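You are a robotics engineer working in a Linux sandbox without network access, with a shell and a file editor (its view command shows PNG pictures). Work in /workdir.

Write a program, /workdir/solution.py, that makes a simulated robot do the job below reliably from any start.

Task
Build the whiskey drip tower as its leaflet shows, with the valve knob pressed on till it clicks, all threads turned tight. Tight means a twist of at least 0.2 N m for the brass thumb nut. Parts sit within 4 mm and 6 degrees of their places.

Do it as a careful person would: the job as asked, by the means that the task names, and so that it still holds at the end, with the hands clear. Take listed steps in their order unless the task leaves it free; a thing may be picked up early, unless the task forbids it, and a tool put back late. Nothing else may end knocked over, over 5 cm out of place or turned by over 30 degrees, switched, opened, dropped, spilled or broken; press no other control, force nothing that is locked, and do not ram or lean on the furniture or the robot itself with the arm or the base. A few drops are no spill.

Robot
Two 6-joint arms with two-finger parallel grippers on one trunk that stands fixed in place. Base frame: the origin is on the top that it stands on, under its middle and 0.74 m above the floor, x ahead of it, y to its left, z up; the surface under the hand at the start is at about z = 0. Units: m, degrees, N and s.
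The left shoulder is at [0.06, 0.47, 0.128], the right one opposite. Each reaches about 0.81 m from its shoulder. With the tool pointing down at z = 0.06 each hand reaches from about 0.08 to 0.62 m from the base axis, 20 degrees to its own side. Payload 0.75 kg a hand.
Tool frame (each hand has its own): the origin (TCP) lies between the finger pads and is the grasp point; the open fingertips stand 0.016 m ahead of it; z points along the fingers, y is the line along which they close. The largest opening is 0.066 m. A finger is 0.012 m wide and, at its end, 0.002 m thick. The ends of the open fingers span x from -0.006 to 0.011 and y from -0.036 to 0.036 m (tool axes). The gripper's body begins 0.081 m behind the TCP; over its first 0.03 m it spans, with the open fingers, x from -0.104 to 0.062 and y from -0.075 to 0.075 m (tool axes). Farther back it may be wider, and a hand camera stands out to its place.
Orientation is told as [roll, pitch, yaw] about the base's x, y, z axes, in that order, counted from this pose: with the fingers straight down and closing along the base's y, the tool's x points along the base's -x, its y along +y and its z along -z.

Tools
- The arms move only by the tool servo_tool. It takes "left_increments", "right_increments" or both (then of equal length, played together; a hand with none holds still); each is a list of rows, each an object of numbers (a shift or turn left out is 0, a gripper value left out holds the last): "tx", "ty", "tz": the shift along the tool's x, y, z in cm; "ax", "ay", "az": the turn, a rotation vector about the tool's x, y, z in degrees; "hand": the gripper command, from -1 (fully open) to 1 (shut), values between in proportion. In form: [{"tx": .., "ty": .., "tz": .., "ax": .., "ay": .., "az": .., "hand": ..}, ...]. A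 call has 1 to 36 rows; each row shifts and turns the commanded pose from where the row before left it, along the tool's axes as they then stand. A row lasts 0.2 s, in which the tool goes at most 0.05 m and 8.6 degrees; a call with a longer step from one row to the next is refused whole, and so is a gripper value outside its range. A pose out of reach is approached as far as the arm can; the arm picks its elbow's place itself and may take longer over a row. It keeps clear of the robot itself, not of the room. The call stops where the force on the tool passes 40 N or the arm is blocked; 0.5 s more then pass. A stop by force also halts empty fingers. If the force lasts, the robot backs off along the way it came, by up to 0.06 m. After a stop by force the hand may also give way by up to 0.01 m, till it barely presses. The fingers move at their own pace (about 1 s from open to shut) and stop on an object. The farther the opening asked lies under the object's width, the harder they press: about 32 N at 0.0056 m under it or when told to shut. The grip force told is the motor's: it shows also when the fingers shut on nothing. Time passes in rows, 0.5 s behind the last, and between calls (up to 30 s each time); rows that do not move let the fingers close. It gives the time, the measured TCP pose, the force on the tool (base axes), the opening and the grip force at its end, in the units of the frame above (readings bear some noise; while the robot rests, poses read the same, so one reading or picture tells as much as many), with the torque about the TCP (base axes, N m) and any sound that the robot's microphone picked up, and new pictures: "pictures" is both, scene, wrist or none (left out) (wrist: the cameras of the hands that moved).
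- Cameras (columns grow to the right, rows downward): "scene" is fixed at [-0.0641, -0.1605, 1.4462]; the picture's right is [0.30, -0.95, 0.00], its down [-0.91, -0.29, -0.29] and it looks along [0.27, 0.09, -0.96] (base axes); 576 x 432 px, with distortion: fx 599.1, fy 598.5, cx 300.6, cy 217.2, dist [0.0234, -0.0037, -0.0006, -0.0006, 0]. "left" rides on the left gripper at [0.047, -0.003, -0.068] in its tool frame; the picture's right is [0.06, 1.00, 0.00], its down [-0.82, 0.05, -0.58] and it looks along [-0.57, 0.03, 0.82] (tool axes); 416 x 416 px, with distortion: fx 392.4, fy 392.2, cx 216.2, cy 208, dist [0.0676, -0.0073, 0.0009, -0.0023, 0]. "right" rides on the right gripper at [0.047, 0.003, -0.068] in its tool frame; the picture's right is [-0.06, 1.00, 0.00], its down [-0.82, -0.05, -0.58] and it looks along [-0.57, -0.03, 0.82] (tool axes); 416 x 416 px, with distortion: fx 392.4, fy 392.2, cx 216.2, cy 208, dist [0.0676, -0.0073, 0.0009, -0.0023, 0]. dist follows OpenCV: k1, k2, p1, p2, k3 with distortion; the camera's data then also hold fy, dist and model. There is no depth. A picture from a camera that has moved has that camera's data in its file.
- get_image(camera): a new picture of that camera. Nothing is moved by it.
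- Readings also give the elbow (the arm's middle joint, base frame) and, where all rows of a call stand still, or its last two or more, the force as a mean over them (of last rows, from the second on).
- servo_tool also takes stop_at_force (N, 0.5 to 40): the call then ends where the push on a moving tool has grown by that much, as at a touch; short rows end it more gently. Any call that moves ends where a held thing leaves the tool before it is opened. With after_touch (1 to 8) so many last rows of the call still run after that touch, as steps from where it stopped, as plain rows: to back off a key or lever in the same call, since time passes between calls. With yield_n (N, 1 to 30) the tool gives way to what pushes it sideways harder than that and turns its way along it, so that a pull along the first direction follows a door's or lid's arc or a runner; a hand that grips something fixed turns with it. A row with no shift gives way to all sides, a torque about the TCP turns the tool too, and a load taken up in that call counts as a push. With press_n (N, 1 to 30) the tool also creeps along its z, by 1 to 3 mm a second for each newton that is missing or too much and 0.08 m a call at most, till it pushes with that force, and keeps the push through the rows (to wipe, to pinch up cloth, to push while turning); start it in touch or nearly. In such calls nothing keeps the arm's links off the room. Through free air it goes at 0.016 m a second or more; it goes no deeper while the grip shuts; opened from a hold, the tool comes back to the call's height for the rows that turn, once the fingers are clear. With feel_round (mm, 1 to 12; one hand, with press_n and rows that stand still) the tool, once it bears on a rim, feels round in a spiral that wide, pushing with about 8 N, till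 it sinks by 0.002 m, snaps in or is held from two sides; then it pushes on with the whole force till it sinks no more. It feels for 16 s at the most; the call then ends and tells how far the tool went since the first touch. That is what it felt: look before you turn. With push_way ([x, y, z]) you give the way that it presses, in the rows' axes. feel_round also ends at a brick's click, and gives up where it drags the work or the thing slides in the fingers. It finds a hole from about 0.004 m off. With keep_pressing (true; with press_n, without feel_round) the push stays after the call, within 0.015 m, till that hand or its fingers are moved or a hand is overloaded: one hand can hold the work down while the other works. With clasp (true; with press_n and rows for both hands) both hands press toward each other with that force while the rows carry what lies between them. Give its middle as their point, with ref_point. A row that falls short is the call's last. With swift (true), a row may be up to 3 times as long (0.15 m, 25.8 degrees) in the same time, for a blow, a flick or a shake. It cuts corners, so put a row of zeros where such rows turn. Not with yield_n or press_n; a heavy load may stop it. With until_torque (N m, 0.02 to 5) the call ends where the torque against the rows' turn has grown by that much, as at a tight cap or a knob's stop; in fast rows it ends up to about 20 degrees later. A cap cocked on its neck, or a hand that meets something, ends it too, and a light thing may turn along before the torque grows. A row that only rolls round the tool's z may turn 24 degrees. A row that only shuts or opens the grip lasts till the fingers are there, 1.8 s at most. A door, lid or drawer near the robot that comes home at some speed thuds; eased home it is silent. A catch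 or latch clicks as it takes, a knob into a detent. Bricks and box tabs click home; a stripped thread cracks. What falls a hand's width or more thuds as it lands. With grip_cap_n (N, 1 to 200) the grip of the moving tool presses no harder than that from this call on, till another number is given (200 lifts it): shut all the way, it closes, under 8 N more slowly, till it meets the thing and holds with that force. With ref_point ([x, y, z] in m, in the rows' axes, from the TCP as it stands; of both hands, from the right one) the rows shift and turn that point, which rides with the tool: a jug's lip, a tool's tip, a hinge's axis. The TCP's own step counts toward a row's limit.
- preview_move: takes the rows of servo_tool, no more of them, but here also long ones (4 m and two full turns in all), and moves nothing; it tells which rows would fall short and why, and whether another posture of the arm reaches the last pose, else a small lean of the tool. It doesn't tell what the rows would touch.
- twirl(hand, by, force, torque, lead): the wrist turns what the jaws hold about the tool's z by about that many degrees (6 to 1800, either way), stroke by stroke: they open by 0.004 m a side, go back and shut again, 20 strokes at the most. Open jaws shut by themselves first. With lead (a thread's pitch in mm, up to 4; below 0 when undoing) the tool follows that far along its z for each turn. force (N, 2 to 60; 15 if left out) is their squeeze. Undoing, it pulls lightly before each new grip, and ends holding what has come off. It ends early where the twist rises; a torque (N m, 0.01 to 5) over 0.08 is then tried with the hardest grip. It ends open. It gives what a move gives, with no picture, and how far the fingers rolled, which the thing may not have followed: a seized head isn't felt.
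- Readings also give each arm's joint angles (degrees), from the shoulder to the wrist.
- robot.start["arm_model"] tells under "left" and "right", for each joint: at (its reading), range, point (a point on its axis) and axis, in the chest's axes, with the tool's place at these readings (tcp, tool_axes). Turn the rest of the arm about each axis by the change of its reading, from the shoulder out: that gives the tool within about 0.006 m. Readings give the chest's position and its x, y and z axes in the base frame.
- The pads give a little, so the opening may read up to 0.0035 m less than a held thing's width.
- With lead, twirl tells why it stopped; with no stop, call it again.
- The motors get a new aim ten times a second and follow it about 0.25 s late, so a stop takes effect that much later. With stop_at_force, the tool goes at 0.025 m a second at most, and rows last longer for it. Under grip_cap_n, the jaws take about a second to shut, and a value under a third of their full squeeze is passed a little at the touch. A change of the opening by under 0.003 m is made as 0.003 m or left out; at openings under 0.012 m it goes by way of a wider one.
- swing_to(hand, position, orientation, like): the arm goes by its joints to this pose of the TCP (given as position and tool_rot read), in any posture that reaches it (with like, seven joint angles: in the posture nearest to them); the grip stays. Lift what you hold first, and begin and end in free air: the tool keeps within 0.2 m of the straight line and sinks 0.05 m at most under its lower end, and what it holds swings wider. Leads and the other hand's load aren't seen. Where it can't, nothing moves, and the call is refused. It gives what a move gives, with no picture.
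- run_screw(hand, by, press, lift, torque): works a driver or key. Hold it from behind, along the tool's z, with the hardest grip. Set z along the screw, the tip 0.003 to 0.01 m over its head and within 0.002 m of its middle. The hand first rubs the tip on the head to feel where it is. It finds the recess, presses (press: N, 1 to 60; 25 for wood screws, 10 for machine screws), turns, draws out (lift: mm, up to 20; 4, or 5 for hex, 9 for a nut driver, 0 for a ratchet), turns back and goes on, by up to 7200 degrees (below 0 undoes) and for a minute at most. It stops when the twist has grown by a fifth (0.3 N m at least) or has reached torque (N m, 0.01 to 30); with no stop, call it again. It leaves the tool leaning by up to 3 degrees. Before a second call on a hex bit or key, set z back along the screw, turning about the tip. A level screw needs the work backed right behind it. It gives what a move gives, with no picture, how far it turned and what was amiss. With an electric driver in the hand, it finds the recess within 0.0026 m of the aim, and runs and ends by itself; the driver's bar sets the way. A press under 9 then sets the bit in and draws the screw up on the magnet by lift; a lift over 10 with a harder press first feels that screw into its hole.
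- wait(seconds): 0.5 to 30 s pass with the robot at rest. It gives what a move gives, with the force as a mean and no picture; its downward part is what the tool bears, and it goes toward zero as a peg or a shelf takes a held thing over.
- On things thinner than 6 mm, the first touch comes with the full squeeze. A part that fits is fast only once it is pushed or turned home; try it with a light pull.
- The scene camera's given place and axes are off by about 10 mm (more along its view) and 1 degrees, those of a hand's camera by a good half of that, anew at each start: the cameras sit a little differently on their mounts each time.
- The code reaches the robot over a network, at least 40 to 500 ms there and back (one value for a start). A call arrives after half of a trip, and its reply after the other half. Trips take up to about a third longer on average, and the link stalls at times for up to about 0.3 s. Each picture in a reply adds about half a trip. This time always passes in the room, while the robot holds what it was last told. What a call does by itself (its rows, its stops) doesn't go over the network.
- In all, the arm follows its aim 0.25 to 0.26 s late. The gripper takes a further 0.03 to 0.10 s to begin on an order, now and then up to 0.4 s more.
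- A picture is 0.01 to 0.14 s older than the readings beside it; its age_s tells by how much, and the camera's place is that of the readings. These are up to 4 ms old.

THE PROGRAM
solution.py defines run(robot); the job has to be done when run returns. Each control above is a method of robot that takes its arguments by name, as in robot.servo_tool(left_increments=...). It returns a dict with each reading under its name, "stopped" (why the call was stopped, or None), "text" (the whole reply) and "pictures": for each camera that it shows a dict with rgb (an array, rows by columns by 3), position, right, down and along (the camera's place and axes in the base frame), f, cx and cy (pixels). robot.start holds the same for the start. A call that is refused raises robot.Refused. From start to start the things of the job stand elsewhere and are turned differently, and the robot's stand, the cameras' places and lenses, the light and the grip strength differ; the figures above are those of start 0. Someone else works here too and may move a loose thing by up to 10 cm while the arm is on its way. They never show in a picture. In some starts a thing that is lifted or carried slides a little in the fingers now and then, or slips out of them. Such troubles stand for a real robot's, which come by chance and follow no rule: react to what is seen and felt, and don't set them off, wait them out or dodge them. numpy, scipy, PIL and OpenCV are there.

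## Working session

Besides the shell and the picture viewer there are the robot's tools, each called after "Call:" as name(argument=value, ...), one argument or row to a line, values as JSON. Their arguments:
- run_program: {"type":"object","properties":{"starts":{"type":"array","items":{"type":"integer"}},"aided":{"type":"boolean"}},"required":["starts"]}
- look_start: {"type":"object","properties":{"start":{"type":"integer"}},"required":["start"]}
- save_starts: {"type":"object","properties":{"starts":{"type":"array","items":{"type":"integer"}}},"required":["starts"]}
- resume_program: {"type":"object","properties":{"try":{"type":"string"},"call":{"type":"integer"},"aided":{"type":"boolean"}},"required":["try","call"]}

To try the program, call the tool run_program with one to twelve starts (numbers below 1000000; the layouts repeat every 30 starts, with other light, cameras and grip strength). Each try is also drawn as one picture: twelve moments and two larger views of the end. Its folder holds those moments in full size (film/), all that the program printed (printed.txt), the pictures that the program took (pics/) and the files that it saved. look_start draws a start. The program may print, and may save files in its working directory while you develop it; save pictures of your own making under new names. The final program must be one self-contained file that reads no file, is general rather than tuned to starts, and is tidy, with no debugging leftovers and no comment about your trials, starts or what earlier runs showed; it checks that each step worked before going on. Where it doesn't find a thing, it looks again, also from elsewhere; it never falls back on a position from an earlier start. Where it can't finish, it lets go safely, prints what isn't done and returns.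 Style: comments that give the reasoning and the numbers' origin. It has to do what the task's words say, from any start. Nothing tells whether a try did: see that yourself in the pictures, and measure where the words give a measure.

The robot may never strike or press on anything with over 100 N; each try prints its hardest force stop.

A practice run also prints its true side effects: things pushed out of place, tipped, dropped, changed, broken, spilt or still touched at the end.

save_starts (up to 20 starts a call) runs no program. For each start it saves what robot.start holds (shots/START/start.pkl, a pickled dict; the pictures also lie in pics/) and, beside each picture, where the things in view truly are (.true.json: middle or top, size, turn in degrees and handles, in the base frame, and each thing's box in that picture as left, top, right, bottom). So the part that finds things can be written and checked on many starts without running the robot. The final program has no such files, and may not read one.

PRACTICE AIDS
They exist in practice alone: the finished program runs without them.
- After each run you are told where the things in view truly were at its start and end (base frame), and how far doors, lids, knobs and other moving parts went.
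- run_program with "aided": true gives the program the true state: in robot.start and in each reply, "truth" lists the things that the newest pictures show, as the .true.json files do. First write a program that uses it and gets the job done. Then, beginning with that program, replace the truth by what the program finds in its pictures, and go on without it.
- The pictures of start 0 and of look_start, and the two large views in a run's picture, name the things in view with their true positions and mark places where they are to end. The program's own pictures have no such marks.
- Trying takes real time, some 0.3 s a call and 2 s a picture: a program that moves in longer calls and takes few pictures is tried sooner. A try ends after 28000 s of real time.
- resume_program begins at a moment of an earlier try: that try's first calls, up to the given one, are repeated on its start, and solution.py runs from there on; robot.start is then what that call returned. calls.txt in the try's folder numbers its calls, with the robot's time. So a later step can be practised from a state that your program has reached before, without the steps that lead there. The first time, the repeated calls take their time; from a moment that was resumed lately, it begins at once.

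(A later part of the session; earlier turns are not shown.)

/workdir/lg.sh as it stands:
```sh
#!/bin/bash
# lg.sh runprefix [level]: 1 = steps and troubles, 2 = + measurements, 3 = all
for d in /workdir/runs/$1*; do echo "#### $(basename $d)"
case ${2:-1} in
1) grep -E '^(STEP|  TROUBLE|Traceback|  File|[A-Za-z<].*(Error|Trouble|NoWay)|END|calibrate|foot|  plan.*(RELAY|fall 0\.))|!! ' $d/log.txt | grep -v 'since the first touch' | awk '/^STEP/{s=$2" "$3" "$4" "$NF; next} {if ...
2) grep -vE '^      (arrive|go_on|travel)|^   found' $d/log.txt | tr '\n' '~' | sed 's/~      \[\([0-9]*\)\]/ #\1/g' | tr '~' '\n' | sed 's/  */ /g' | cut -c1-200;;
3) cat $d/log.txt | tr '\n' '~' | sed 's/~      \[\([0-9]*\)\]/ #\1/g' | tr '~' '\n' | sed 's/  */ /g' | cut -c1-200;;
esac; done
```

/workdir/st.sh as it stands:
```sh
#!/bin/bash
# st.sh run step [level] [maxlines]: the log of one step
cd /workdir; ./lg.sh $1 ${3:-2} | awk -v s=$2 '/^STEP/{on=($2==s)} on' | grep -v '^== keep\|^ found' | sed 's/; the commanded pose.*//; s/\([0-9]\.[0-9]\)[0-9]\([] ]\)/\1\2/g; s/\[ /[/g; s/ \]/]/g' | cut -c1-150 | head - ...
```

```bash
cd /workdir; ./st.sh 040_start68 8 2 50; ./st.sh 040_start68 7 2 20
```

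```text
STEP 8 drip spreader t=1087
 plan right lean -44 w 24.0 cost 0.6 fall 0 from [492.0 -397.5 8.6] 
 refit [0.1 -0.3 -1.6] z 7.0 tilt 0.3 score 0.7 0.7 #52
 refit [-0.0 0.0 0.4] z 7.4 tilt 0.1 score 0.8 0.8 #53
 gripped 22.8 32.9 [0.3 1.3 0.1]
 in hand [-0.0 -0.2 0.2] [-0.1 0.0 0.1] score 0.6 0.6 0 #54
 measure: load-entry [0.3 0.9 12.2] tilt [-0.2 0.2] seat moved [0.7 -1.0 0.1] scores 0.6 0.7 [11, -20, -120] #55
 press [-0.3 -0.6 -0.0] F [-0.2 -1.6 5.6]
 press [0.3 0.2 0.] F [0.9 3.2 10.]
 lowered to 6.9
 in hand [0.0 0.0 0.] [-0.0 0.0 0.0] score 0.6 0.6 0 #56
 measure: load-entry [1.5 -4.1 9.8] tilt [0.1 0.3] seat moved [-2.1 2.6 1.1] scores 0.6 0.5 [11, -59, -140] #57
 tower [0.4 -0.3 0.] yaw 0.0 2599
 measure: load-entry [1.3 -4.2 9.8] tilt [0.2 0.1] seat moved [-2.1 2.8 1.3] scores 0.7 0.5 [11, -61, -140] #58
 press [0.1 0.1 0.] F [-0.2 1.6 4.6]
 press [1.0 0.6 -0.2] F [-1.4 3.3 9.7]
 lowered to 5.8
 inspect [2.0 -0.2 5.2] tilt 3.1 score 0.8 #59
 inspect [-1.4 2.9 3.6] tilt 4.8 score 0.4 #60
 TROUBLE the drip spreader is not on its seat
STEP 8 drip spreader t=1235
 tower [-0.1 0.7 0.] yaw 0.0 2516
 inspect [-0.9 1.5 6.6] tilt 3.5 score 0.7 #61
 plan left lean -24 w 24.0 cost 0.8 fall 0 from [374.3 19.8 185.3] 
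 refit [0.5 -0.5 -0.8] z 184.5 tilt 2.9 score 0.6 0.6 #62
 refit [0.3 0.1 -0.0] z 184.5 tilt 3.0 score 0.7 0.7 #63
 gripped 22.3 32.6 [-0.4 0.1 2.2]
 in hand [-0.4 0.3 1.8] [-0.1 0.0 0.0] score 0.6 0.6 0 #64
 measure: load-entry [0.6 -0.5 10.3] tilt [-0.8 -0.2] seat moved [0.1 0.3 1.1] scores 0.7 0.5 [-59, 40, 140] #65
 press [-0.9 -0.3 -0.3] F [3.9 -4.6 2.2]
 press [-0.4 -0.3 -0.4] F [3.3 -3.6 7.1]
 lowered to 5.3
 in hand [0.0 0.0 -0.1] [0.3 0.0 -0.1] score 0.6 0.6 0 #66
 measure: load-entry [-0.9 0.0 9.5] tilt [-0.2 0.0] seat moved [0.9 1.0 1.6] scores 0.7 0.4 [-60, 40, 140] #67
 press [-2.0 -2.1 -3.2] F [3.8 -5.5 3.8]
 press [-0.5 0.0 -0.9] F [2.8 -2.8 7.2]
 lowered to 4.7
 inspect [-2.3 -1.2 5.2] tilt 2.2 score 0.7 #68
 inspect [-1.5 -0.2 6.8] tilt 2.2 score 0.7 #69
 TROUBLE the drip spreader is not on its seat
STEP 8 drip spreader t=1436
 tower [0.0 -0.0 0.] yaw 0.0 2509
 inspect [-1.3 -0.1 3.3] tilt 2.0 score 0.4 #70
 plan left lean 24 w 24.0 cost 0.8 fall 0 from [373.6 17.2 185.3] 
 refit [-0.1 -0.3 -0.3] z 185.0 tilt 3.0 score 0.7 0.7 #71
 refit [0.1 -0.8 -0.3] z 184.6 tilt 2.5 score 0.7 0.7 #72
 gripped 22.6 32.9 [0.2 0.3 -1.8]
 in hand [-0.1 0.3 0.1] [-0.3 0.4 -0.1] score 0.6 0.6 0 #73
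 measure: load-entry [-0.2 0.3 10.7] tilt [-1.1 0.9] seat moved [0.6 -1.1 1.2] scores 0.6 0.5 [172, 40, 120] #74
 press [-0.1 0. -0.2] F [3.7 -6.4 4.]
STEP 7 spice basket t=974
 plan right lean -72 w 49.4 cost 2.6 fall 0 from [252.7 -364.2 7.6] 
 refit [0.1 -0.1 0.0] z 7.8 tilt 0.1 score 0.7 0.7 #41
 refit [-0.0 0.0 0.0] z 7.8 tilt 0.1 score 0.7 0.8 #42
 gripped 48.1 32.7 [0. -0.1 1.3]
 in hand [3.7 -0.1 0.5] [-0.0 -0.0 0.0] score 0.4 0.7 0 #43
 measure: load-entry [-1.8 3.5 12.4] tilt [0.0 -0.4] seat moved [1.7 -1.9 -0.8] scores 0.8 0.7 [79, -100, -20] #44
 press [-0.5 -0.2 0.0] F [0. -0.4 10.8]
 in hand [-0.1 0.0 -0.4] [0.0 0.2 -0.1] score 0.7 0.7 0 #45
 press [-0.6 -0.2 -0.0] F [-0.4 -1.1 13.5]
 in hand [-0.1 0.0 -0.0] [0.0 0.2 -0.2] score 0.6 0.6 0 #46
 press [-0.2 -0.3 -0.0] F [-0.5 -1.1 16.6]
 in hand [-0.1 0.0 -0.2] [0.1 0.2 -0.3] score 0.6 0.6 0 #47
 press [-0.5 -0.3 -0.3] F [-1.6 -1.8 19.6]
 in hand [-0.4 0.0 -0.1] [0.2 0.3 -0.7] score 0.6 0.6 0 #48
 press [-0.2 0.0 -0.5] F [-3.8 -3.4 22.8]
 in hand [-0.1 0.0 -0.0] [0.2 0.3 -0.6] score 0.6 0.6 0 #49
 press [0.1 -2.5 -31.4] F [0. -0.4 1.1]
 press [1.5 1.1 -5.3] F [0.3 -1. 4.5]
 lowered to 0.7
```

```bash
cd /workdir; cat > pv.py <<'E'
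# pv.py run crop scale n...: rows of debug shots, cropped about their middles
import cv2,numpy as np,glob,sys
r=sorted(glob.glob('/workdir/runs/%s*'%sys.argv[1]))[-1]+'/dbg/';h=int(sys.argv[2])//2;s=float(sys.argv[3])
rows=[]
for n in sys.argv[4:]:
    row=[]
    for k in n.split('+'):
        im=cv2.imread(glob.glob(r+'%03d_*.jpg'%int(k))[0]);row+=[im[250-h:250+h,500*i+250-h:500*i+250+h] for i in range(im.shape[1]//500)]
    rows.append(cv2.resize(np.hstack(row),None,fx=s,fy=s,interpolation=cv2.INTER_CUBIC))
w=max(x.shape[1] for x in rows)
cv2.imwrite('/workdir/v/a.png',np.vstack([np.pad(x,((0,0),(0,w-x.shape[1]),(0,0))) for x in rows]))
E
python3 pv.py 040_start68 400 1 55 61+51; ./st.sh 040_start68 7 2 30 | tail -3;  ./st.sh 040_start68 8 2 200 | tail -22
```

```text
 lowered to 0.7
 inspect [2.2 1.9 1.2] tilt 0.4 score 0.7 #50
 inspect [2.7 -0.8 0.0] tilt 0.3 score 0.6 #51
 measure: load-entry [3.2 0.1 12.3] tilt [-0.2 0.] seat moved [-2.1 -0.7 1.0] scores 0.7 0.3 [-96, 20, 120] #93
 press [0.3 -1.5 -4.3] F [1.8 -0.7 4.6]
 press [-0.2 -0.5 -0.3] F [1.3 1. 7.5]
 lowered to 3.5
 inspect [-0.2 -0.0 2.4] tilt 0.8 score 0.3 #94
 inspect [-1.9 0.1 3.8] tilt 8.2 score 0.7 #95
 TROUBLE the drip spreader is not on its seat
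STEP 8 drip spreader t=1962
 tower [0.0 -0.2 0.] yaw -0.0 2511
 inspect [-1.6 -0.1 3.1] tilt 5.3 score 0.5 #96
 plan left lean -64 w 24.0 cost 0.7 fall 0 from [373.3 16.7 182.2] 
 refit [-0.2 -0.4 -0.5] z 181.7 tilt 8.9 score 0.7 0.7 #97
 refit [-0.0 0.1 0.3] z 182.0 tilt 8.7 score 0.7 0.7 #98
 gripped 22.5 32.3 [0.7 0.2 0.5]
 in hand [-0.6 0.2 1.8] [0.1 -0.2 -0.4] score 0.7 0.7 0 #99
 measure: load-entry [0.8 -1.3 24.8] tilt [-2.2 -1.5] seat moved [-1.0 -0.2 -0.0] scores 0.7 0.2 [-96, 20, 120] #100
 tower [-0.2 0.0 0.] yaw -0.0 1743
 measure: load-entry [-0.8 -4.4 24.2] tilt [-2.3 -1.3] seat moved [-1.0 1.3 0.2] scores 0.7 0.3 [-96, 20, 120] #101
 press [-0.4 -1.7 -5.6] F [0.4 -0.1 3.3]
 lowered to 1.7
 inspect [2.2 -2.1 0.4] tilt 1.9 score 0.7 #102
 inspect [1.2 -0.2 0.7] tilt 1.5 score 0.8 #103
```

View /workdir/v/a.png

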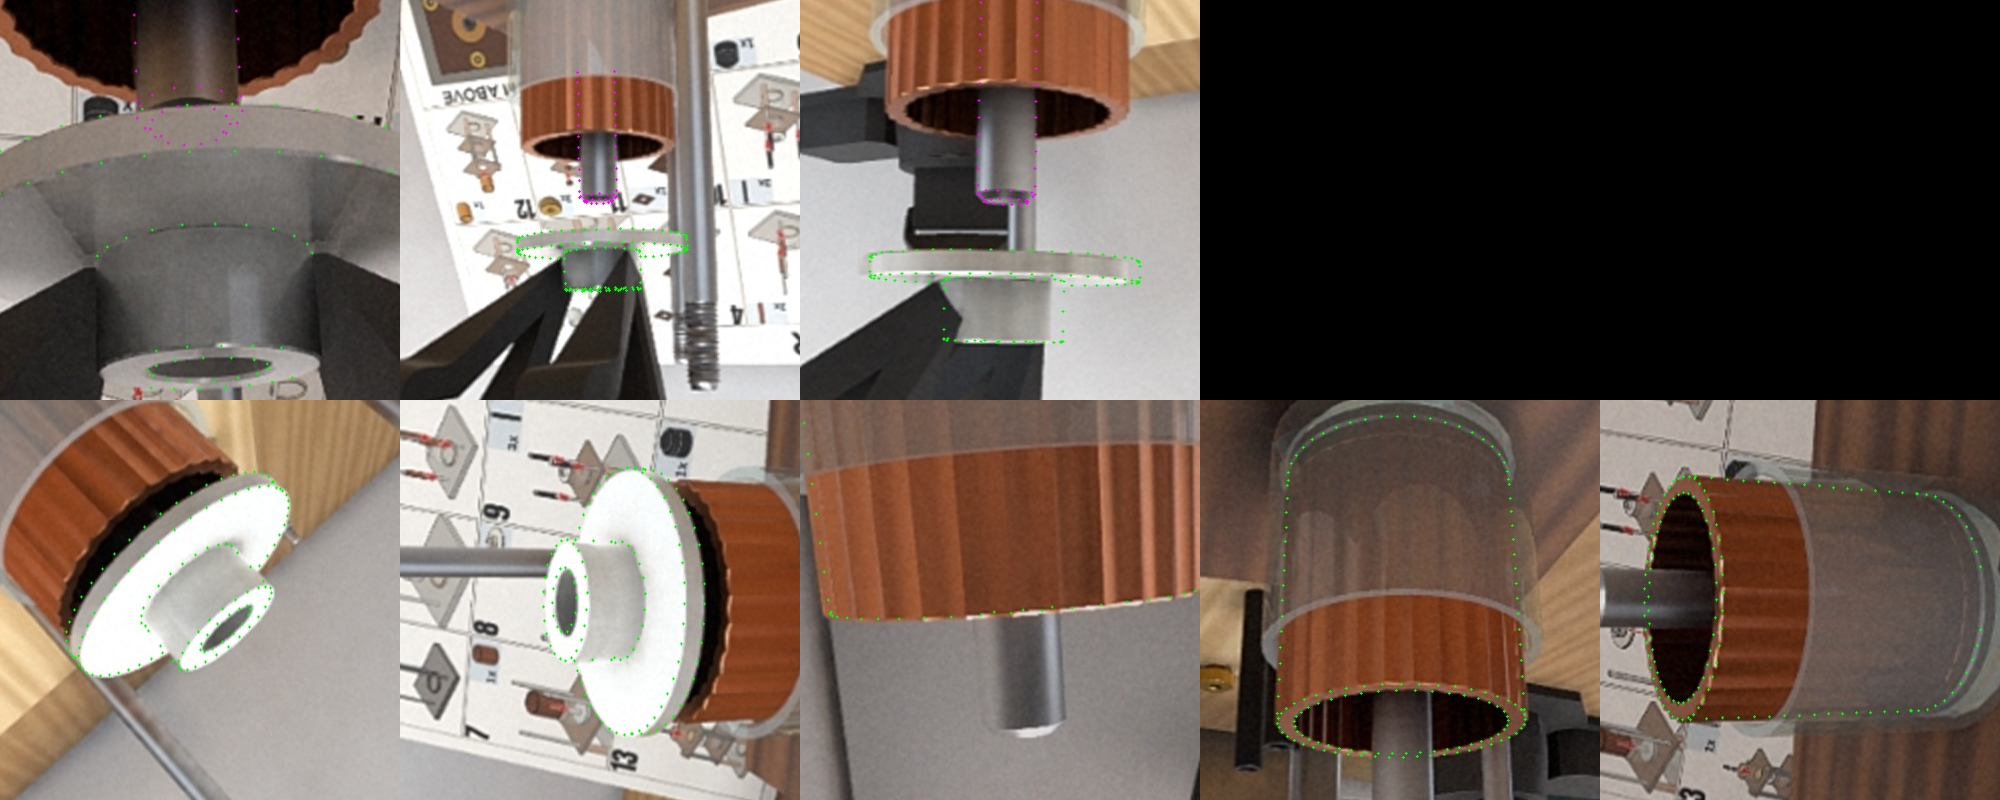

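```bash
cd /workdir; python3 pv.py 040_start68 400 0.8 57+97 100+98 102+103; for r in 61 62 63 65 67 73; do ./st.sh 040_start$r 8 2 40 | grep -E 'measure|press|lowered|inspect'; echo; done
```

```text
 measure: load-entry [0.6 1.9 12.4] tilt [1.0 -0.3] seat moved [-0.9 -1.8 -0.2] scores 0.7 0.6 [101, -60, -140] #67
 press [0.2 0.5 -8.3] F [5.2 3.8 3.3]
 lowered to 0.3
 inspect [-1.5 -0.4 0.0] tilt 0.4 score 0.6 #68

 measure: load-entry [-0.4 -1.8 12.2] tilt [0.5 0.3] seat moved [0.9 0.7 -0.4] scores 0.6 0.6 [115, -40, -120] #62
 press [0.0 0.4 -8.2] F [1.9 0.2 4.]
 lowered to 0.4
 inspect [-0.2 -0.2 0.1] tilt 0.9 score 0.7 #63


 measure: load-entry [-1.9 2.1 12.1] tilt [0.2 0.4] seat moved [1.7 -1.2 -0.0] scores 0.7 0.6 [-14, 59, 140] #54
 press [0.2 -0.7 -0.5] F [0.3 -0.2 2.6]
 lowered to 1.5
 inspect [-0.5 -1.0 -0.4] tilt 1.4 score 0.6 #55

 measure: load-entry [-0.8 -0.9 12.3] tilt [0.0 0.0] seat moved [0.9 0.3 -0.6] scores 0.7 0.7 [41, -80, -140] #45
 press [0.1 0.4 -2.9] F [1.2 6.8 4.9]
 lowered to 0.9
 inspect [0.1 0.1 -0.3] tilt 0.5 score 0.7 #46

 measure: load-entry [-0.4 -0.5 12.5] tilt [-0.8 -0.4] seat moved [0.7 0.1 -0.2] scores 0.7 0.6 [91, -80, -160] #58
 press [0.9 1.1 -9.1] F [2.1 -0.6 9.5]
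 lowered to -0.2
 inspect [-0.3 -0.5 -0.4] tilt 0.3 score 0.6 #59
```

View /workdir/v/a.png

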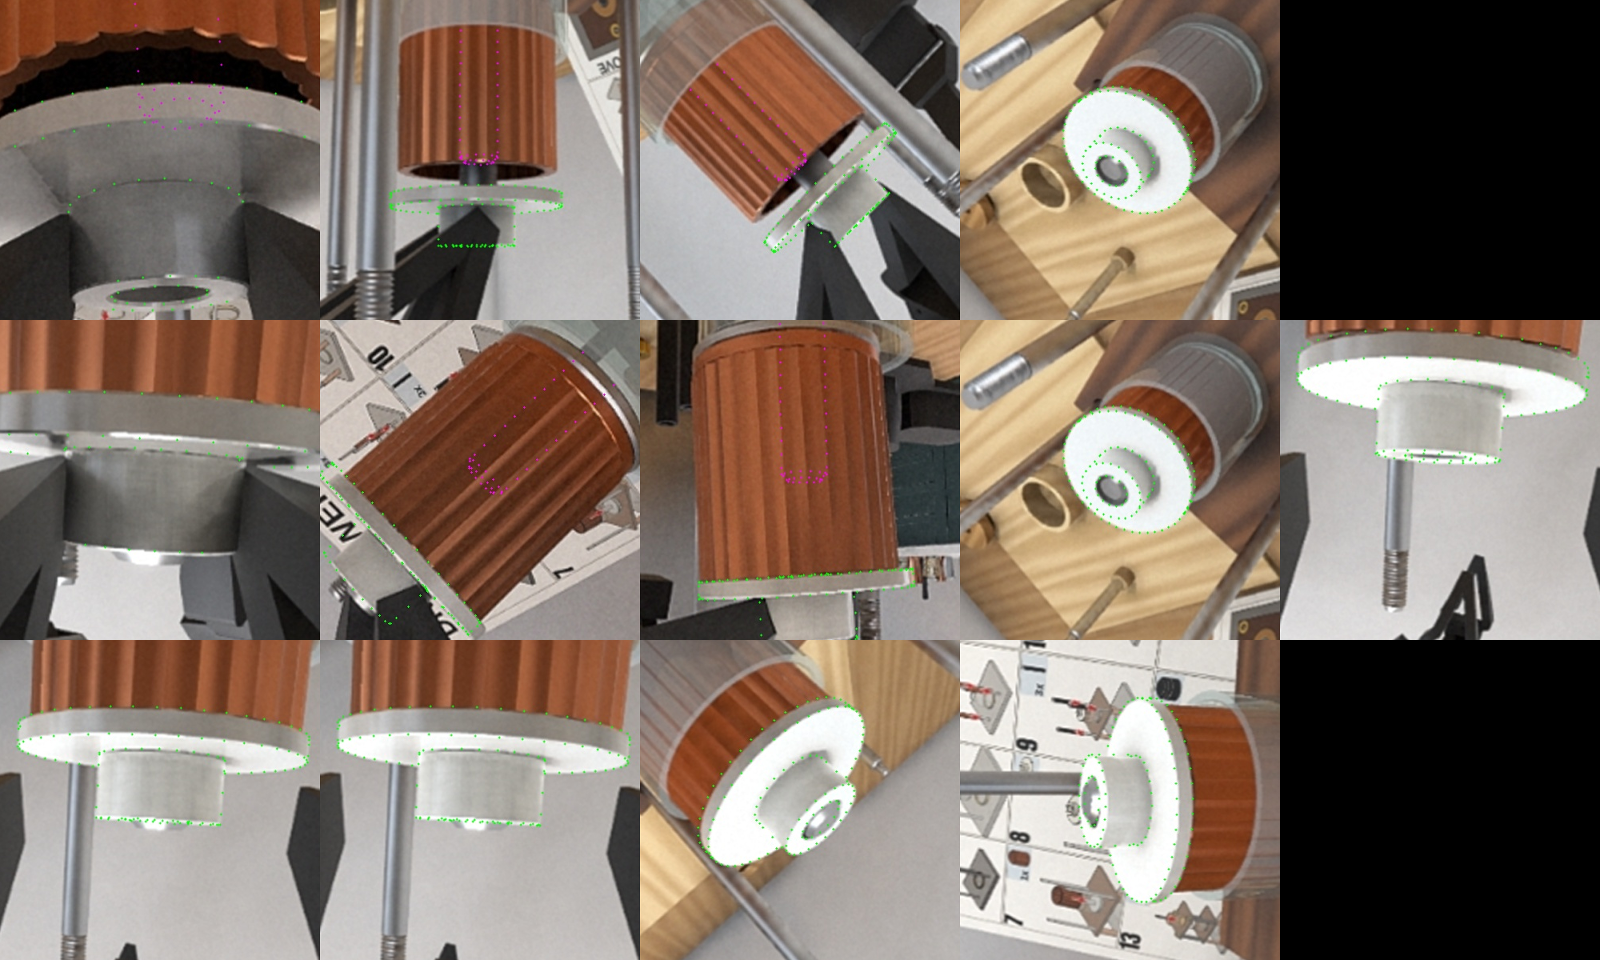

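```bash
cd /workdir; for r in 61 62 63 65 67 68 69 70 73; do echo "== $r"; ./st.sh 040_start$r 5 3 200 | awk '/measure/{on=1} /inspect/{on=0} on' | grep -v 'travel\|in hand' | sed 's/ F \[.*//; s/ scores.*//; s/measure: //' | tr '\n' ';' | sed 's/  */ /g' | cut -c1-900; echo; done
```

```text
== 61
 load-entry [-0.3 -1.2 9.5] tilt [0.0 0.3] seat moved [0.5 0.0 0.4]; arrive [-0.8 -1.1 -1.8]; arrive [0.5 0.4 1.1]; go_on [1.2 -1.4 -1.2]; go_on [0.0 -1.7 -7.9]; press [-0.3 -1.1 -4.6]; press [0.5 1.2 -4.4]; lowered to -0.2;

== 62
 load-entry [0.3 0.4 11.1] tilt [0.1 0.0] seat moved [0.6 -0.6 0.0]; arrive [-0.1 0.1 -0.1]; go_on [-1.4 -0.9 0.3]; go_on [-0.9 -0.4 -5.8]; press [-0.1 0. -0.1]; press [-0.2 0.1 -0.2]; lowered to 8.0; arrive [0.2 3.2 -2.5]; arrive [-0.3 0.5 -1.0]; load-entry [0.9 -0.9 12.7] tilt [-0.6 0.1] seat moved [0.7 -0.0 0.1]; arrive [-0.5 0.1 -0.0]; go_on [-1.5 -0.2 -0.1]; go_on [-0.9 0.4 -7.0]; go_on [-0.6 2.1 -13.1]; press [-0.2 -0.2 -0.1]; press [0.0 0.2 0.1]; press [0.1 -0.0 0.0]; lowered to 9.1; load-entry [-0.9 3.0 12.5] tilt [-1.3 -1.6] seat moved [1.0 -0.7 0.0]; arrive [-0.1 0.0 -1.8]; go_on [0.1 0.0 0.6]; go_on [0.1 -0.6 0.4]; press [0.3 0.3 -2.3]; lowered to 0.1;

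== 63
 load-entry [1.4 -0.8 11.6] tilt [-0.7 0.0] seat moved [-0.8 0.9 -0.2]; arrive [1.0 -0.2 0.7]; arrive [-0.7 0.4 -1.2]; arrive [-0.7 0.7 -0.5]; arrive [-0.9 0.4 -0.8]; go_on [-0.1 0.0 0.6]; go_on [0.4 0.7 0.2]; press [0.3 0.4 -2.4]; lowered to 0.1;

== 65
 load-entry [1.6 -0.1 9.8] tilt [0.2 -0.3] seat moved [-0.4 0.1 0.2]; arrive [-0.3 0.2 -0.8]; go_on [0.8 0.2 1.]; go_on [0.9 0.3 0.1]; press [0.7 -0.8 -2.8]; lowered to 0.2;

== 67
 load-entry [-0.4 0.3 12.4] tilt [-0.0 0.1] seat moved [0.8 -0.7 -0.2]; arrive [-0.5 -0.0 0.0]; go_on [0.2 0.0 -0.4]; go_on [0.3 -0.4 -3.0]; press [0.3 0.2 -4.0]; lowered to 0.6;

== 68
 load-entry [-0.1 1.6 10.9] tilt [0.1 -0.2] seat moved [-0.1 -0.7 0.3]; arrive [-0.3 1.1 -0.2]; arrive [0.1 -0.3 -0.2]; go_on [-0.4 0.5 -0.2]; go_on [-1.3 -0.4 0.2]; press [0.1 0.4 -1.0]; lowered to 0.6;

== 69

== 70
 load-entry [0.6 0.7 8.0] tilt [0.3 0.1] seat moved [0.3 -0.9 0.7]; arrive [0.4 0.3 0.0]; go_on [-0.9 -0.1 0.1]; go_on [-0.6 -0.5 -5.3]; press [-0.1 0. -0.1]; press [-0.0 0.5 -0.3]; lowered to 7.4; arrive [-2.6 -0.2 -1.1]; arrive [0.7 -0.0 -0.2]; load-entry [-0.4 -0.4 11.9] tilt [-0.7 0.0] seat moved [0.4 -0.9 0.7]; arrive [0.2 -0.2 0.2]; go_on [-0.4 0.7 1.]; go_on [-0.7 0.2 -4.6]; press [-0.1 0.2 -0.1]; press [-0.0 0.8 -0.3]; lowered to 7.5;

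== 73
 load-entry [0.6 1.7 12.0] tilt [-0.0 -0.2] seat moved [-0.7 -0.8 0.1]; arrive [0.7 -0.2 0.1]; arrive [-0.5 0.0 1.7]; go_on [-1.6 0.1 -0.0]; go_on [-1.7 -0.2 0.0]; press [0.0 -1.0 -1.5]; lowered to 0.5;
```

```bash
cd /workdir; for r in 61 62 63 65 67 68 73; do echo "== $r"; ./st.sh 040_start$r 7 3 300 | awk '/measure/{on=1} /inspect|TROUBLE/{on=0} on' | grep -v 'travel\|in hand\|tower' | sed 's/ F \[[^ ]* [^ ]*/ F/; s/ scores.*//; s/measure: //; s/ tilt.*//' | tr '\n' ';' | sed 's/  */ /g' | cut -c1-800; echo; done
```

```text
== 61
 load-entry [0.6 -2.7 12.4]; arrive [-1.0 0.2 -1.5]; arrive [1.1 -0.5 0.6]; arrive [-0.8 1.2 -0.3]; arrive [-0.7 -0.2 -0.2]; go_on [0.6 -0.5 -0.4] F 1.6]; go_on [1.1 0.0 -0.7] F 1.2]; go_on [0.5 -0.5 -4.8] F 5.5]; go_on [-1.4 -1.7 -17.7] F 13.9]; press [0.3 -0.1 0.1] F 10.7]; go_on [1.6 1.5 9.6] F 1.5]; go_on [1.6 2.2 6.8] F 5.7]; press [0.0 -0.0 0.0] F 6.]; press [0.2 0.1 -0.2] F 10.1]; lowered to 4.7; load-entry [1.7 -0.7 12.8]; load-entry [1.5 -0.9 12.7]; arrive [-0.2 -0.8 -1.]; arrive [0.2 1.7 1.2]; arrive [-0.1 -0.6 -0.3]; go_on [-0.3 -1.6 0.4] F 1.3]; go_on [0.7 -0.1 -0.4] F 1.5]; go_on [0.1 -0.2 -0.1] F 1.5]; go_on [0.4 -0.6 -0.0] F 1.3]; go_on [0.1 -1.4 0.1] F 1.5]; press [0.5 0.2 -1.1] F 6.]; press [0.0 0.0 -0.1] F 8.6]; lowered to 3.7; load-entry [3.4 -2.3 8.6]; arrive [-0.2 -0.7

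== 62
 load-entry [-0.4 -1.5 11.9]; arrive [0.6 -1.4 -0.4]; arrive [-0.6 0.4 1.1]; arrive [0.7 -0.8 0.6]; arrive [-0.4 -0.2 -1.1]; go_on [-0.0 0.9 -1.3] F 2.3]; go_on [0.8 0.8 -1.4] F 0.6]; go_on [0.4 0.1 -1.1] F 1.3]; go_on [0.5 0.0 -1.9] F 2.2]; go_on [0.3 -0.8 -1.6] F 1.8]; press [-0.0 0.3 -5.0] F 5.5]; lowered to 1.8;

== 63
 load-entry [2.6 -0.5 11.3]; load-entry [2.5 -0.7 11.2]; arrive [0.6 -0.0 0.1]; go_on [0.4 -0.5 -5.2] F 3.6]; go_on [-0.5 -0.2 -1.7] F 1.7]; go_on [-0.1 -0.3 -5.3] F 3.3]; go_on [-0.3 -2.8 -19.0] F 12.]; press [0.4 -1.6 -0.0] F 11.6]; go_on [0.1 -0.7 -13.8] F 15.7]; press [0.3 -1.8 -0.8] F 13.9]; go_on [0.0 -2.5 -14.0] F 16.2]; press [-0.2 -3.1 -24.0] F 0.5]; go_on [0.1 -0.4 -4.4] F 4.8]; press [0. 0.1 0.] F 4.9]; press [0.1 0.5 -1.5] F 7.4]; lowered to 5.1;

== 65
 load-entry [1.5 -0.9 12.7]; arrive [0.1 0.3 0.0]; go_on [-0.0 0.5 1.1] F 1.]; go_on [0.4 0.5 0.6] F 0.6]; go_on [0.7 0.2 2.5] F 0.1]; go_on [1.1 -0.1 0.7] F 1.4]; go_on [0.9 -0.2 1.2] F 1.4]; press [0.6 0.4 -1.9] F 6.3]; lowered to 1.9;

== 67
 load-entry [0.2 -0.5 12.4]; arrive [-0.4 0.0 -0.5]; go_on [0.0 -1.3 0.2] F 1.5]; go_on [0.6 -0.3 -0.2] F 1.3]; go_on [1.0 0.5 -0.4] F 1.3]; go_on [0.7 1.2 0.6] F 0.2]; go_on [0.5 -0.4 2.5] F 2.1]; press [0.3 0.5 -0.3] F 5.2]; lowered to 2.1;

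== 68
 load-entry [-1.8 3.5 12.4]; arrive [-1.0 -0.3 -0.6]; arrive [0.1 0.4 -0.3]; go_on [-0.3 0.7 -0.1] F 1.3]; go_on [-0.0 1.0 -0.3] F 1.9]; go_on [-0.5 1.2 -4.7] F 4.4]; go_on [-1.3 -0.5 -19.0] F 13.1]; press [-0.5 -0.2 0.0] F 10.8]; go_on [0.2 -0.1 -14.6] F 17.]; press [-0.6 -0.2 -0.0] F 13.5]; go_on [-0.1 -0.5 -14.6] F 19.8]; press [-0.2 -0.3 -0.0] F 16.6]; go_on [0.8 0.0 -14.1] F 21.2]; press [-0.5 -0.3 -0.3] F 19.6]; go_on [-0.1 -0.0 -14.7] F 24.]; press [-0.2 0.0 -0.5] F 22.8]; press [0.1 -2.5 -31.4] F 1.1]; press [1.5 1.1 -5.3] F 4.5]; lowered to 0.7;

== 73
 load-entry [-1.2 0.8 11.6]; arrive [-1.1 0.3 0.1]; arrive [-1.0 -0.0 -0.8]; arrive [0.2 0.7 0.2]; arrive [0.0 0.1 0.3]; go_on [0.8 -0.3 -0.0] F 1.]; go_on [0.8 -1.2 -0.7] F 1.6]; go_on [0.6 -1.3 -0.5] F 0.8]; go_on [0.8 -1.1 -0.8] F 1.3]; go_on [0.3 -1.1 -0.3] F 1.5]; press [0.3 0.6 -4.9] F 6.8]; lowered to 0.5;
```

```bash
cd /workdir; ./st.sh 040_start69 4 3 62 | cut -c1-130;  ./st.sh 040_start73 12 3 200 | awk '/measure/{on=1} on' | head -40 | cut -c1-130
```

```text
STEP 4 walnut tower deck t=638
 plan left lean 44 w 44.4 cost 0.9 fall 0 from [451.5 362.8 19.6] 
 refit [0.5 0.3 -0.1] z 19.5 tilt 0.3 score 0.8 0.8 #21
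 refit [-0.7 -0.2 0.6] z 20.1 tilt 0.6 score 0.8 0.8 #22
 arrive [3.9 0.5 5.4]
 arrive [-0.6 0.6 0.1]
 arrive [0.8 -0.4 -0.1]
 arrive [-0.3 0.7 -0.5]
 go_on [-0.0 -1.0 -0.3] F [1. 0.1 1.8]
 gripped 44.0 32.6 [-0.1 0.5 -0.3]
 in hand [-0.7 0.0 0.0] [-0.1 0.0 -0.2] score 0.7 0.7 0 #23
 arrive [1.4 2.4 -0.4]
 arrive [-0.0 0.7 -0.7]
 measure: load-entry [0.2 0.0 12.4] tilt [0.0 -0.3] seat moved [0.0 -0.7 0.1] scores 0.8 0.7 [-7, 80, 160] yaw 0.0 #24
 arrive [1.1 -0.0 -0.0]
 arrive [0.5 1.2 0.1]
 arrive [-0.1 -0.2 0.5]
 go_on [0.3 -0.3 0.1] F [-0.6 -6. 1.2]
 go_on [0.0 0.3 -3.3] F [-2.4 1. 6.9]
 go_on [0.2 0.0 -17.7] F [-5.3 2.8 19.3]
 press [0.2 -0.1 -0.2] F [-3. 10. 8.5]
 in hand [0.1 -0.0 -0.5] [0.1 -0.0 0.6] score 0.6 0.6 0 #25
 go_on [-0.0 -0.0 -14.6] F [-7.9 8.7 25.3]
 press [0.3 -0.0 -0.3] F [-2.7 11.6 10.6]
 in hand [0.3 0.0 -0.5] [-0. 0. 0.2] score 0.6 0.6 0 #26
 go_on [-0.0 -0.0 -14.5] F [-7.1 8.1 26.3]
 press [0.2 -0.1 0.0] F [-3.7 10.6 11.]
 in hand [0.2 0.0 -0.5] [0.2 0. 0.1] score 0.7 0.7 0 #27
 go_on [-0.0 -0.0 -14.5] F [-8.1 9. 27.5]
 press [0.1 -0.3 -0.3] F [-3.1 13.1 13.1]
 in hand [0.3 0.0 -0.5] [0.0 -0.0 0.1] score 0.6 0.6 0 #28
 go_on [-0.0 -0.0 -14.6] F [-7.6 10.3 28.8]
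 press [0.0 -0.0 -0.0] F [-4.1 13.7 13.6]
 in hand [0.2 0.0 -0.3] [0.1 -0.0 0.2] score 0.7 0.7 0 #29
 press [0.2 -0.7 0.2] F [-2.8 13.5 7.3]
 press [0.1 -0. 0.] F [-3.4 10.6 9.9]
 lowered to 122.9
 in hand [0.1 0.0 -0.5] [0.0 0. -0.0] score 0.7 0.7 0 #30
 arrive [1.5 3.3 -4.3]
 arrive [-1.4 -0.3 -1.0]
 arrive [-1.2 -0.5 0.7]
 measure: load-entry [1.5 0.6 12.1] tilt [1.3 0.1] seat moved [0.0 -1.0 -0.3] scores 0.8 0.7 [-17, 79, 160] yaw 0.2 #31
 arrive [1.6 0.5 -0.4]
 arrive [-0.2 -0.5 -0.5]
 go_on [0.7 0.3 -0.8] F [0.3 0. 1.7]
 go_on [1.0 0.2 -4.1] F [-2.5 0.4 7.8]
 go_on [1.0 0. -18.7] F [-4.9 3.1 20.9]
 press [0.1 -0.0 -0.0] F [-1.4 6.8 8.3]
 in hand [-0.2 -0.1 -0.] [0.3 -0.0 0.5] score 0.7 0.7 0 #32
 go_on [-0.2 -0.1 -14.8] F [-5.8 3.7 24.3]
 press [0.1 -0.1 -0.2] F [-2.1 9.5 9.1]
 in hand [0.2 0.0 -0.4] [0.0 -0.0 0.2] score 0.6 0.6 0 #33
 go_on [-0.2 0.2 -14.5] F [-7.6 6.7 26.]
 press [0.0 -0.0 -0.0] F [-2.4 10.5 11.9]
 in hand [0.1 -0.0 -0.4] [0.2 -0.0 0.1] score 0.7 0.7 0 #34
 go_on [-0.0 0.0 -14.6] F [-7.6 8.6 29.2]
 press [0.0 -0.2 -0.2] F [-3.1 11.6 12.5]
 in hand [0.3 0.0 -0.4] [0.0 -0.0 0.1] score 0.7 0.7 0 #35
 go_on [-0.0 -0.3 -14.4] F [-8.4 9.7 30.1]
 press [0.1 -0.0 -0.2] F [-5. 14.2 13.6]
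 in hand [0.3 -0.0 -0.6] [0.2 -0.0 0.0] score 0.7 0.7 0 #36
 press [0.1 -0.1 -0.1] F [-1.6 13.5 6.8]
 measure: load-entry [0.4 -0.0 11.5] tilt [-0.0 -0.1] seat moved [-1.4 -0.5 -0.2] scores 0.8 0.6 [105, 39, 120] yaw -0.0 #80
 arrive [0.3 -0.0 -0.3]
 go_on [-0.7 -0.6 -0.0] F [4.4 -6.5 1.8]
 go_on [-0.7 -0.8 -4.0] F [4.2 -7. 3.]
 press [-0.0 0.0 -0.1] F [4.1 -6. 5.1]
 press [-0.1 0.2 -0.0] F [4.3 -5.2 7.8]
 lowered to 7.3
 in hand [-0.1 -0.0 0.6] [-0.2 0.1 -0.0] score 0.8 0.8 0 #81
 arrive [-1.3 1.3 1.3]
 arrive [0.2 0.3 0.9]
 measure: load-entry [-0.3 -0.3 11.8] tilt [-0.4 1.0] seat moved [-1.2 -0.4 -0.4] scores 0.8 0.6 [101, 39, 120] yaw -0.2 #82
 arrive [0.0 0.3 -0.2]
 go_on [-0.7 -0.0 -0.2] F [4.3 -7.3 1.9]
 go_on [-0.6 -0.6 -4.2] F [3.9 -7.5 3.7]
 press [-0.0 0.0 -0.0] F [5. -6.7 4.9]
 press [-0.1 0.2 -0.1] F [4.8 -4.9 6.8]
 lowered to 7.2
 inspect [0.2 0.4 4.9] tilt 4.4 score 0.8 #83
 inspect [-1.4 -0.9 -0.0] tilt 0.4 score 0.4 #84
 TROUBLE the walnut tower deck is not on its seat
STEP 12 walnut tower deck t=1448
 tower [-0.7 -0.4 0.] yaw -0.6 704
 inspect [-0.3 1.0 4.5] tilt 4.4 score 0.7 #85
 plan left lean 44 w 29.4 cost 0.1 fall 0 from [244.9 -1.5 226.9] 
 refit [0.0 -0.7 0.2] z 227.2 tilt 4.3 score 0.8 0.8 #86
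 refit [0.2 0.6 0.0] z 227.3 tilt 4.5 score 0.8 0.8 #87
 arrive [1.9 1.3 1.8]
 arrive [-1.1 -0.2 -0.6]
 arrive [-0.7 -0.7 -0.1]
 arrive [-0.2 0.3 0.0]
 go_on [0.5 0.1 1.8] F [-2.1 3.7 -0.8]
 gripped 29.0 32.6 [0.0 -1.0 -1.3]
 in hand [-0.2 0.1 0.1] [0.2 0.2 0.6] score 0.8 0.8 0 #88
 arrive [-1.2 0.5 -1.9]
 measure: load-entry [1.0 -0.7 14.5] tilt [0.2 0.5] seat moved [0.1 -0.1 -0.0] scores 0.8 0.6 [-119, 39, 120] yaw 0.3 #89
 arrive [-0.0 0.9 1.3]
 arrive [-0.0 0.1 0.7]
 go_on [-0.6 -0.7 -2.1] F [4.1 -4.3 0.7]
 go_on [-0.0 -0.3 -1.4] F [0.9 -1.2 1.5]
 press [0.4 -1.0 -6.0] F [0.4 0.5 9.4]
```

```bash
cd /workdir; ./st.sh 040_start67 15 3 70 | cut -c1-150 | grep -v ' arrive';  ./st.sh 040_start73 2 3 200 | grep -v ' arrive' | awk '/measure/{on=1} on' | head -50 | cut -c1-130
```

```text
STEP 15 brass thumb nut t=2642
 plan left lean -44 w 25.6 cost 0.7 fall 0 from [552.6 255.0 -1.0] 
 refit [0.1 0.6 -0.1] z -1.1 tilt 0.5 score 0.7 0.7 #129
 refit [-0.2 0.3 1.2] z 0.1 tilt 0.6 score 0.8 0.7 #130
 go_on [1.4 -0.4 -0.6] F [-3.9 0.6 1.9]
 gripped 24.6 33.3 [-1.0 0.0 1.0]
 in hand [-0.2 0.1 0.6] [-0.0 -0.0 0.0] score 0.7 0.7 0 #131
 measure: load-entry [-1.0 -1.6 10.2] tilt [-0.1 0.0] seat moved [1.4 0.3 0.4] scores 0.8 0.4 [-33, 80, 160] #132
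 go_on [-0.3 -0.7 -8.7] F [1.4 -5.3 4.3]
 press [0.3 -0.1 -0.] F [0.2 -5.1 5.6]
 press [0.0 0.0 -0.1] F [0.1 -3.4 6.4]
 in hand [-0.0 0. 0.1] [-0.0 -0.0 0.0] score 0.7 0.7 0 #133
 measure: load-entry [-0.1 -0.1 10.4] tilt [0.2 0.2] seat moved [0.7 1.1 1.2] scores 0.7 0.4 [-33, 80, 160] #134
 go_on [0.3 -0.2 -7.8] F [1.3 -7.2 4.4]
 press [0.0 0.0 -0.1] F [1. -6.3 5.1]
 press [0.0 0.2 -0.1] F [1.7 -5.4 6.2]
 !! t=2775 stopped in row 3 (left hand): it sank and bears again, or is held from two sides
 press [-7.3 -1.0 -20.3] F [0.7 -2. 0.7]
 press [0.2 -1.6 0.0] F [0.4 -1.7 6.6]
 lowered to -8.1
 !! t=2778 heard: thud
 !! t=2780 heard: thud, thud
 inspect [-1.5 -0.4 -3.5] tilt 1.2 score 0.2 #135
 inspect [-0.2 -0.7 -2.7] tilt 1.8 score 0.2 #136
 TROUBLE the brass thumb nut is not on its seat
STEP 15 brass thumb nut t=2789
 tower [5.1 7.6 0.] yaw 4.9 1620
 inspect [-0.0 -2.2 -3.5] tilt 1.1 score 0.3 #137
 TROUBLE no grasp suits the brass thumb nut
STEP 15 brass thumb nut t=2973
 TROUBLE no grasp suits the brass thumb nut
STEP 15 brass thumb nut t=2991
 TROUBLE no grasp suits the brass thumb nut
STEP 15 brass thumb nut t=3004
 TROUBLE no grasp suits the brass thumb nut
STEP 15 brass thumb nut t=3017
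 TROUBLE no grasp suits the brass thumb nut
GIVE UP no grasp suits the brass thumb nut
LEFT [15, 16, 17, 18, 19]
END t=2973 real 5125
 measure: load-entry [-1.8 0.3 12.6] tilt [0.4 -0.3] seat moved [0.9 -0.7 0.1] scores 0.8 0.7 [-23, 79, 160] #14
 go_on [0.0 -0.2 0.0] F [-0.7 -9.5 3.2]
 go_on [-0.0 0.1 1.1] F [1. -8.9 2.7]
 go_on [-0.2 -0.5 0.4] F [0.7 -9. 2.]
 go_on [-0.2 -0.9 -0.3] F [0.9 -8.1 0.2]
 go_on [-0.0 -0.8 -0.2] F [0.2 -8.1 2.1]
 go_on [-0.2 -0.3 0.3] F [-0.7 -1.6 2.1]
 go_on [0.0 -0.0 0.2] F [0.2 -0.6 0.8]
 go_on [0.4 0.5 -10.1] F [-3.1 -5.8 16.6]
 go_on [1.7 1.3 -27.7] F [-3.9 -9.7 29.6]
 press [-0.1 0.2 -1.6] F [-2.6 6.1 10.1]
 in hand [-0.2 -0.1 0.1] [-0. -0.1 0.0] score 0.6 0.6 0 #15
 go_on [-0.0 -0.0 -16.3] F [-4.4 -5.4 26.8]
 press [-0.3 -0.1 -1.2] F [-1.5 5.5 10.3]
 in hand [-0.1 -0.0 0.0] [-0. -0.2 0.0] score 0.6 0.6 0 #16
 go_on [-0.2 -0.0 -15.9] F [-5.9 1. 26.1]
 press [0.3 -0.0 -0.8] F [-3.1 9.7 12.6]
 in hand [-0.0 0. 0.0] [-0.0 -0.1 0.] score 0.6 0.6 0 #17
 go_on [0.0 0.3 -15.9] F [-6. -7. 30.1]
 press [-0.1 0.2 -0.8] F [-2.7 4.8 11.8]
 in hand [-0.1 -0. -0.0] [-0.2 -0.1 -0.2] score 0.6 0.6 0 #18
 go_on [0. -0.0 -15.7] F [-4.6 -3.2 29.5]
 press [-0.1 -0.0 -0.4] F [-3.9 8.7 13.5]
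 in hand [-0.1 -0. 0.0] [-0.0 -0.1 -0.0] score 0.6 0.6 0 #19
 press [0.6 0.1 -1.6] F [-2.2 7.3 6.3]
 press [0. 0. 0.] F [-3. 3.4 9.9]
 lowered to 127.4
 in hand [-0.5 0.0 0.0] [0.4 -0.0 0.7] score 0.7 0.7 0 #20
 measure: load-entry [-0.3 -0.3 11.4] tilt [0.2 -0.0] seat moved [0.2 -1.7 0.2] scores 0.8 0.6 [-25, 80, 160] #21
 go_on [0.1 -0.6 -2.6] F [0.6 -8.4 3.6]
 go_on [-0.4 -0.0 -1.4] F [0.1 -7.7 2.7]
 go_on [-0.2 -0.3 0.1] F [-0.2 -8.7 2.5]
 go_on [-0.1 -0.0 -0.5] F [0.5 -8.4 1.1]
 go_on [0.0 -0.2 -2.4] F [-1. -7.9 1.9]
 go_on [0.3 -0.2 -1.3] F [-2.4 1.4 2.]
 go_on [0.4 -0.3 -1.6] F [-2. 0.8 2.8]
 go_on [0.8 0.2 -10.5] F [-3.2 -3.1 15.]
 go_on [0.4 0.4 -28.2] F [-6.2 -9.3 28.7]
 press [0.1 0.0 -1.6] F [-2.5 6.5 9.6]
 in hand [-0.6 0.0 -0.2] [-0.0 -0.1 -0.0] score 0.6 0.6 0 #22
 go_on [0.0 0.0 -15.8] F [-5.8 -7.3 26.9]
 press [-0.0 -0.0 -0.9] F [-3.2 6.7 9.3]
 in hand [-0.1 -0. 0.0] [-0.0 -0.1 -0.1] score 0.6 0.6 0 #23
 go_on [-0.2 -0.0 -16.1] F [-6.2 -3.9 28.2]
 press [-0. 0. -0.1] F [-3.6 5.5 13.5]
 in hand [-0.1 -0.0 0.0] [-0.2 -0.2 -0.3] score 0.6 0.6 0 #24
 go_on [-0.0 -0.0 -15.4] F [-6.1 -4.5 28.7]
 press [-0.0 -0.0 -0.6] F [-2.9 8.7 11.6]
 in hand [-0.0 0.0 0.0] [0.0 -0.2 0.0] score 0.6 0.6 0 #25
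 go_on [-0.4 0.3 -15.7] F [-4.7 -8.7 29.8]
```

```bash
cd /workdir; python3 pv.py 040_start67 400 0.9 132 134;cp v/a.png v/b.png; python3 pv.py 040_start73 500 0.7 14+15 21+26; for r in 61 62 63 65 67 68 69 70 73; do echo -n "$r: "; grep -E 'lowered|^STEP' runs/040_start$r/log.txt | awk '/STEP/{printf "|%s ",$2} /lowered/{printf "%s ",$3}'; echo; done
```

```text
61: |0 1.3 |1 -0.8 |2 0.8 |3 -0.2 |4 124.1 0.2 |5 -0.2 |6 0.0 |7 4.7 |7 3.7 |7 2.7 |8 0.3 |9 -0.7 |10 1.5 |11 0.2 |12 0.1 |13 -0.0 |13 |13 |13 |13 |13 
62: |0 1.4 |1 0.8 |2 -0.1 |3 -0.5 |4 1.0 |5 8.0 9.1 |5 0.1 |6 0.5 |7 |7 |7 1.8 |8 0.4 |9 -0.3 |10 -0.3 |11 -0.8 |12 7.2 -0.1 |13 -0.1 |13 |14 -0.3 |15 -0.3 |16 0.6 |17 0.7 |18 2.5 |19 |19 |19 |19 |19 |19 
63: |0 |0 1.3 |1 -0.5 |2 1.6 |3 -0.0 |4 -0.9 |5 0.1 |6 -0.1 |7 |7 |7 5.1 |7 |7 |7 
65: |0 1.6 |1 1.4 |2 0.1 |3 -0.8 |4 -0.4 |5 0.2 |6 3.0 |7 |7 1.9 |8 1.5 |9 -0.1 |10 0.0 |11 -0.6 |12 7.4 8.0 |13 -0.4 |13 |13 |13 |13 |13 
67: |0 2.2 |1 -0.7 |2 -0.7 |3 -0.9 |4 -0.6 |5 0.6 |6 0.4 |7 2.1 |8 0.9 |9 -0.7 |10 -1.0 |11 10.1 8.0 |12 -0.6 |13 -0.5 |14 -0.6 |15 -8.1 |15 |15 |15 |15 |15 
68: |0 1.7 |1 1.0 |2 -1.2 |3 -1.2 |4 -1.1 |5 |5 0.6 |6 |6 1.0 |7 0.7 |8 6.9 5.8 |8 5.3 4.7 |8 5.3 3.5 |8 5.3 6.4 |8 3.5 |8 1.7 |9 -0.8 |10 -1.1 |11 -0.9 |12 7.7 4.1 |13 -0.6 |14 -0.5 |15 |15 -0.2 |16 0.4 |17 0.7 |18 0.4 |19 |19 |19 |19 |19 |19 
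69: |0 1.5 |1 1.1 |2 -1.0 |3 -1.1 |4 122.9 122.9 |4 |4 |4 |4 |4 
70: |0 1.1 |1 -0.5 |2 -0.7 |3 1.0 |4 -0.9 |5 7.4 7.5 |5 |5 |5 |5 |5 
73: |0 1.0 |1 -1.0 |2 127.4 127.2 |3 -0.7 |4 -0.3 |5 0.5 |6 0.8 |7 0.5 |8 -0.2 |9 -0.4 |10 -0.6 |11 -0.1 |12 7.3 7.2 |12 -0.3 |13 -0.6 |13 |13 |13 |13 |13 
```

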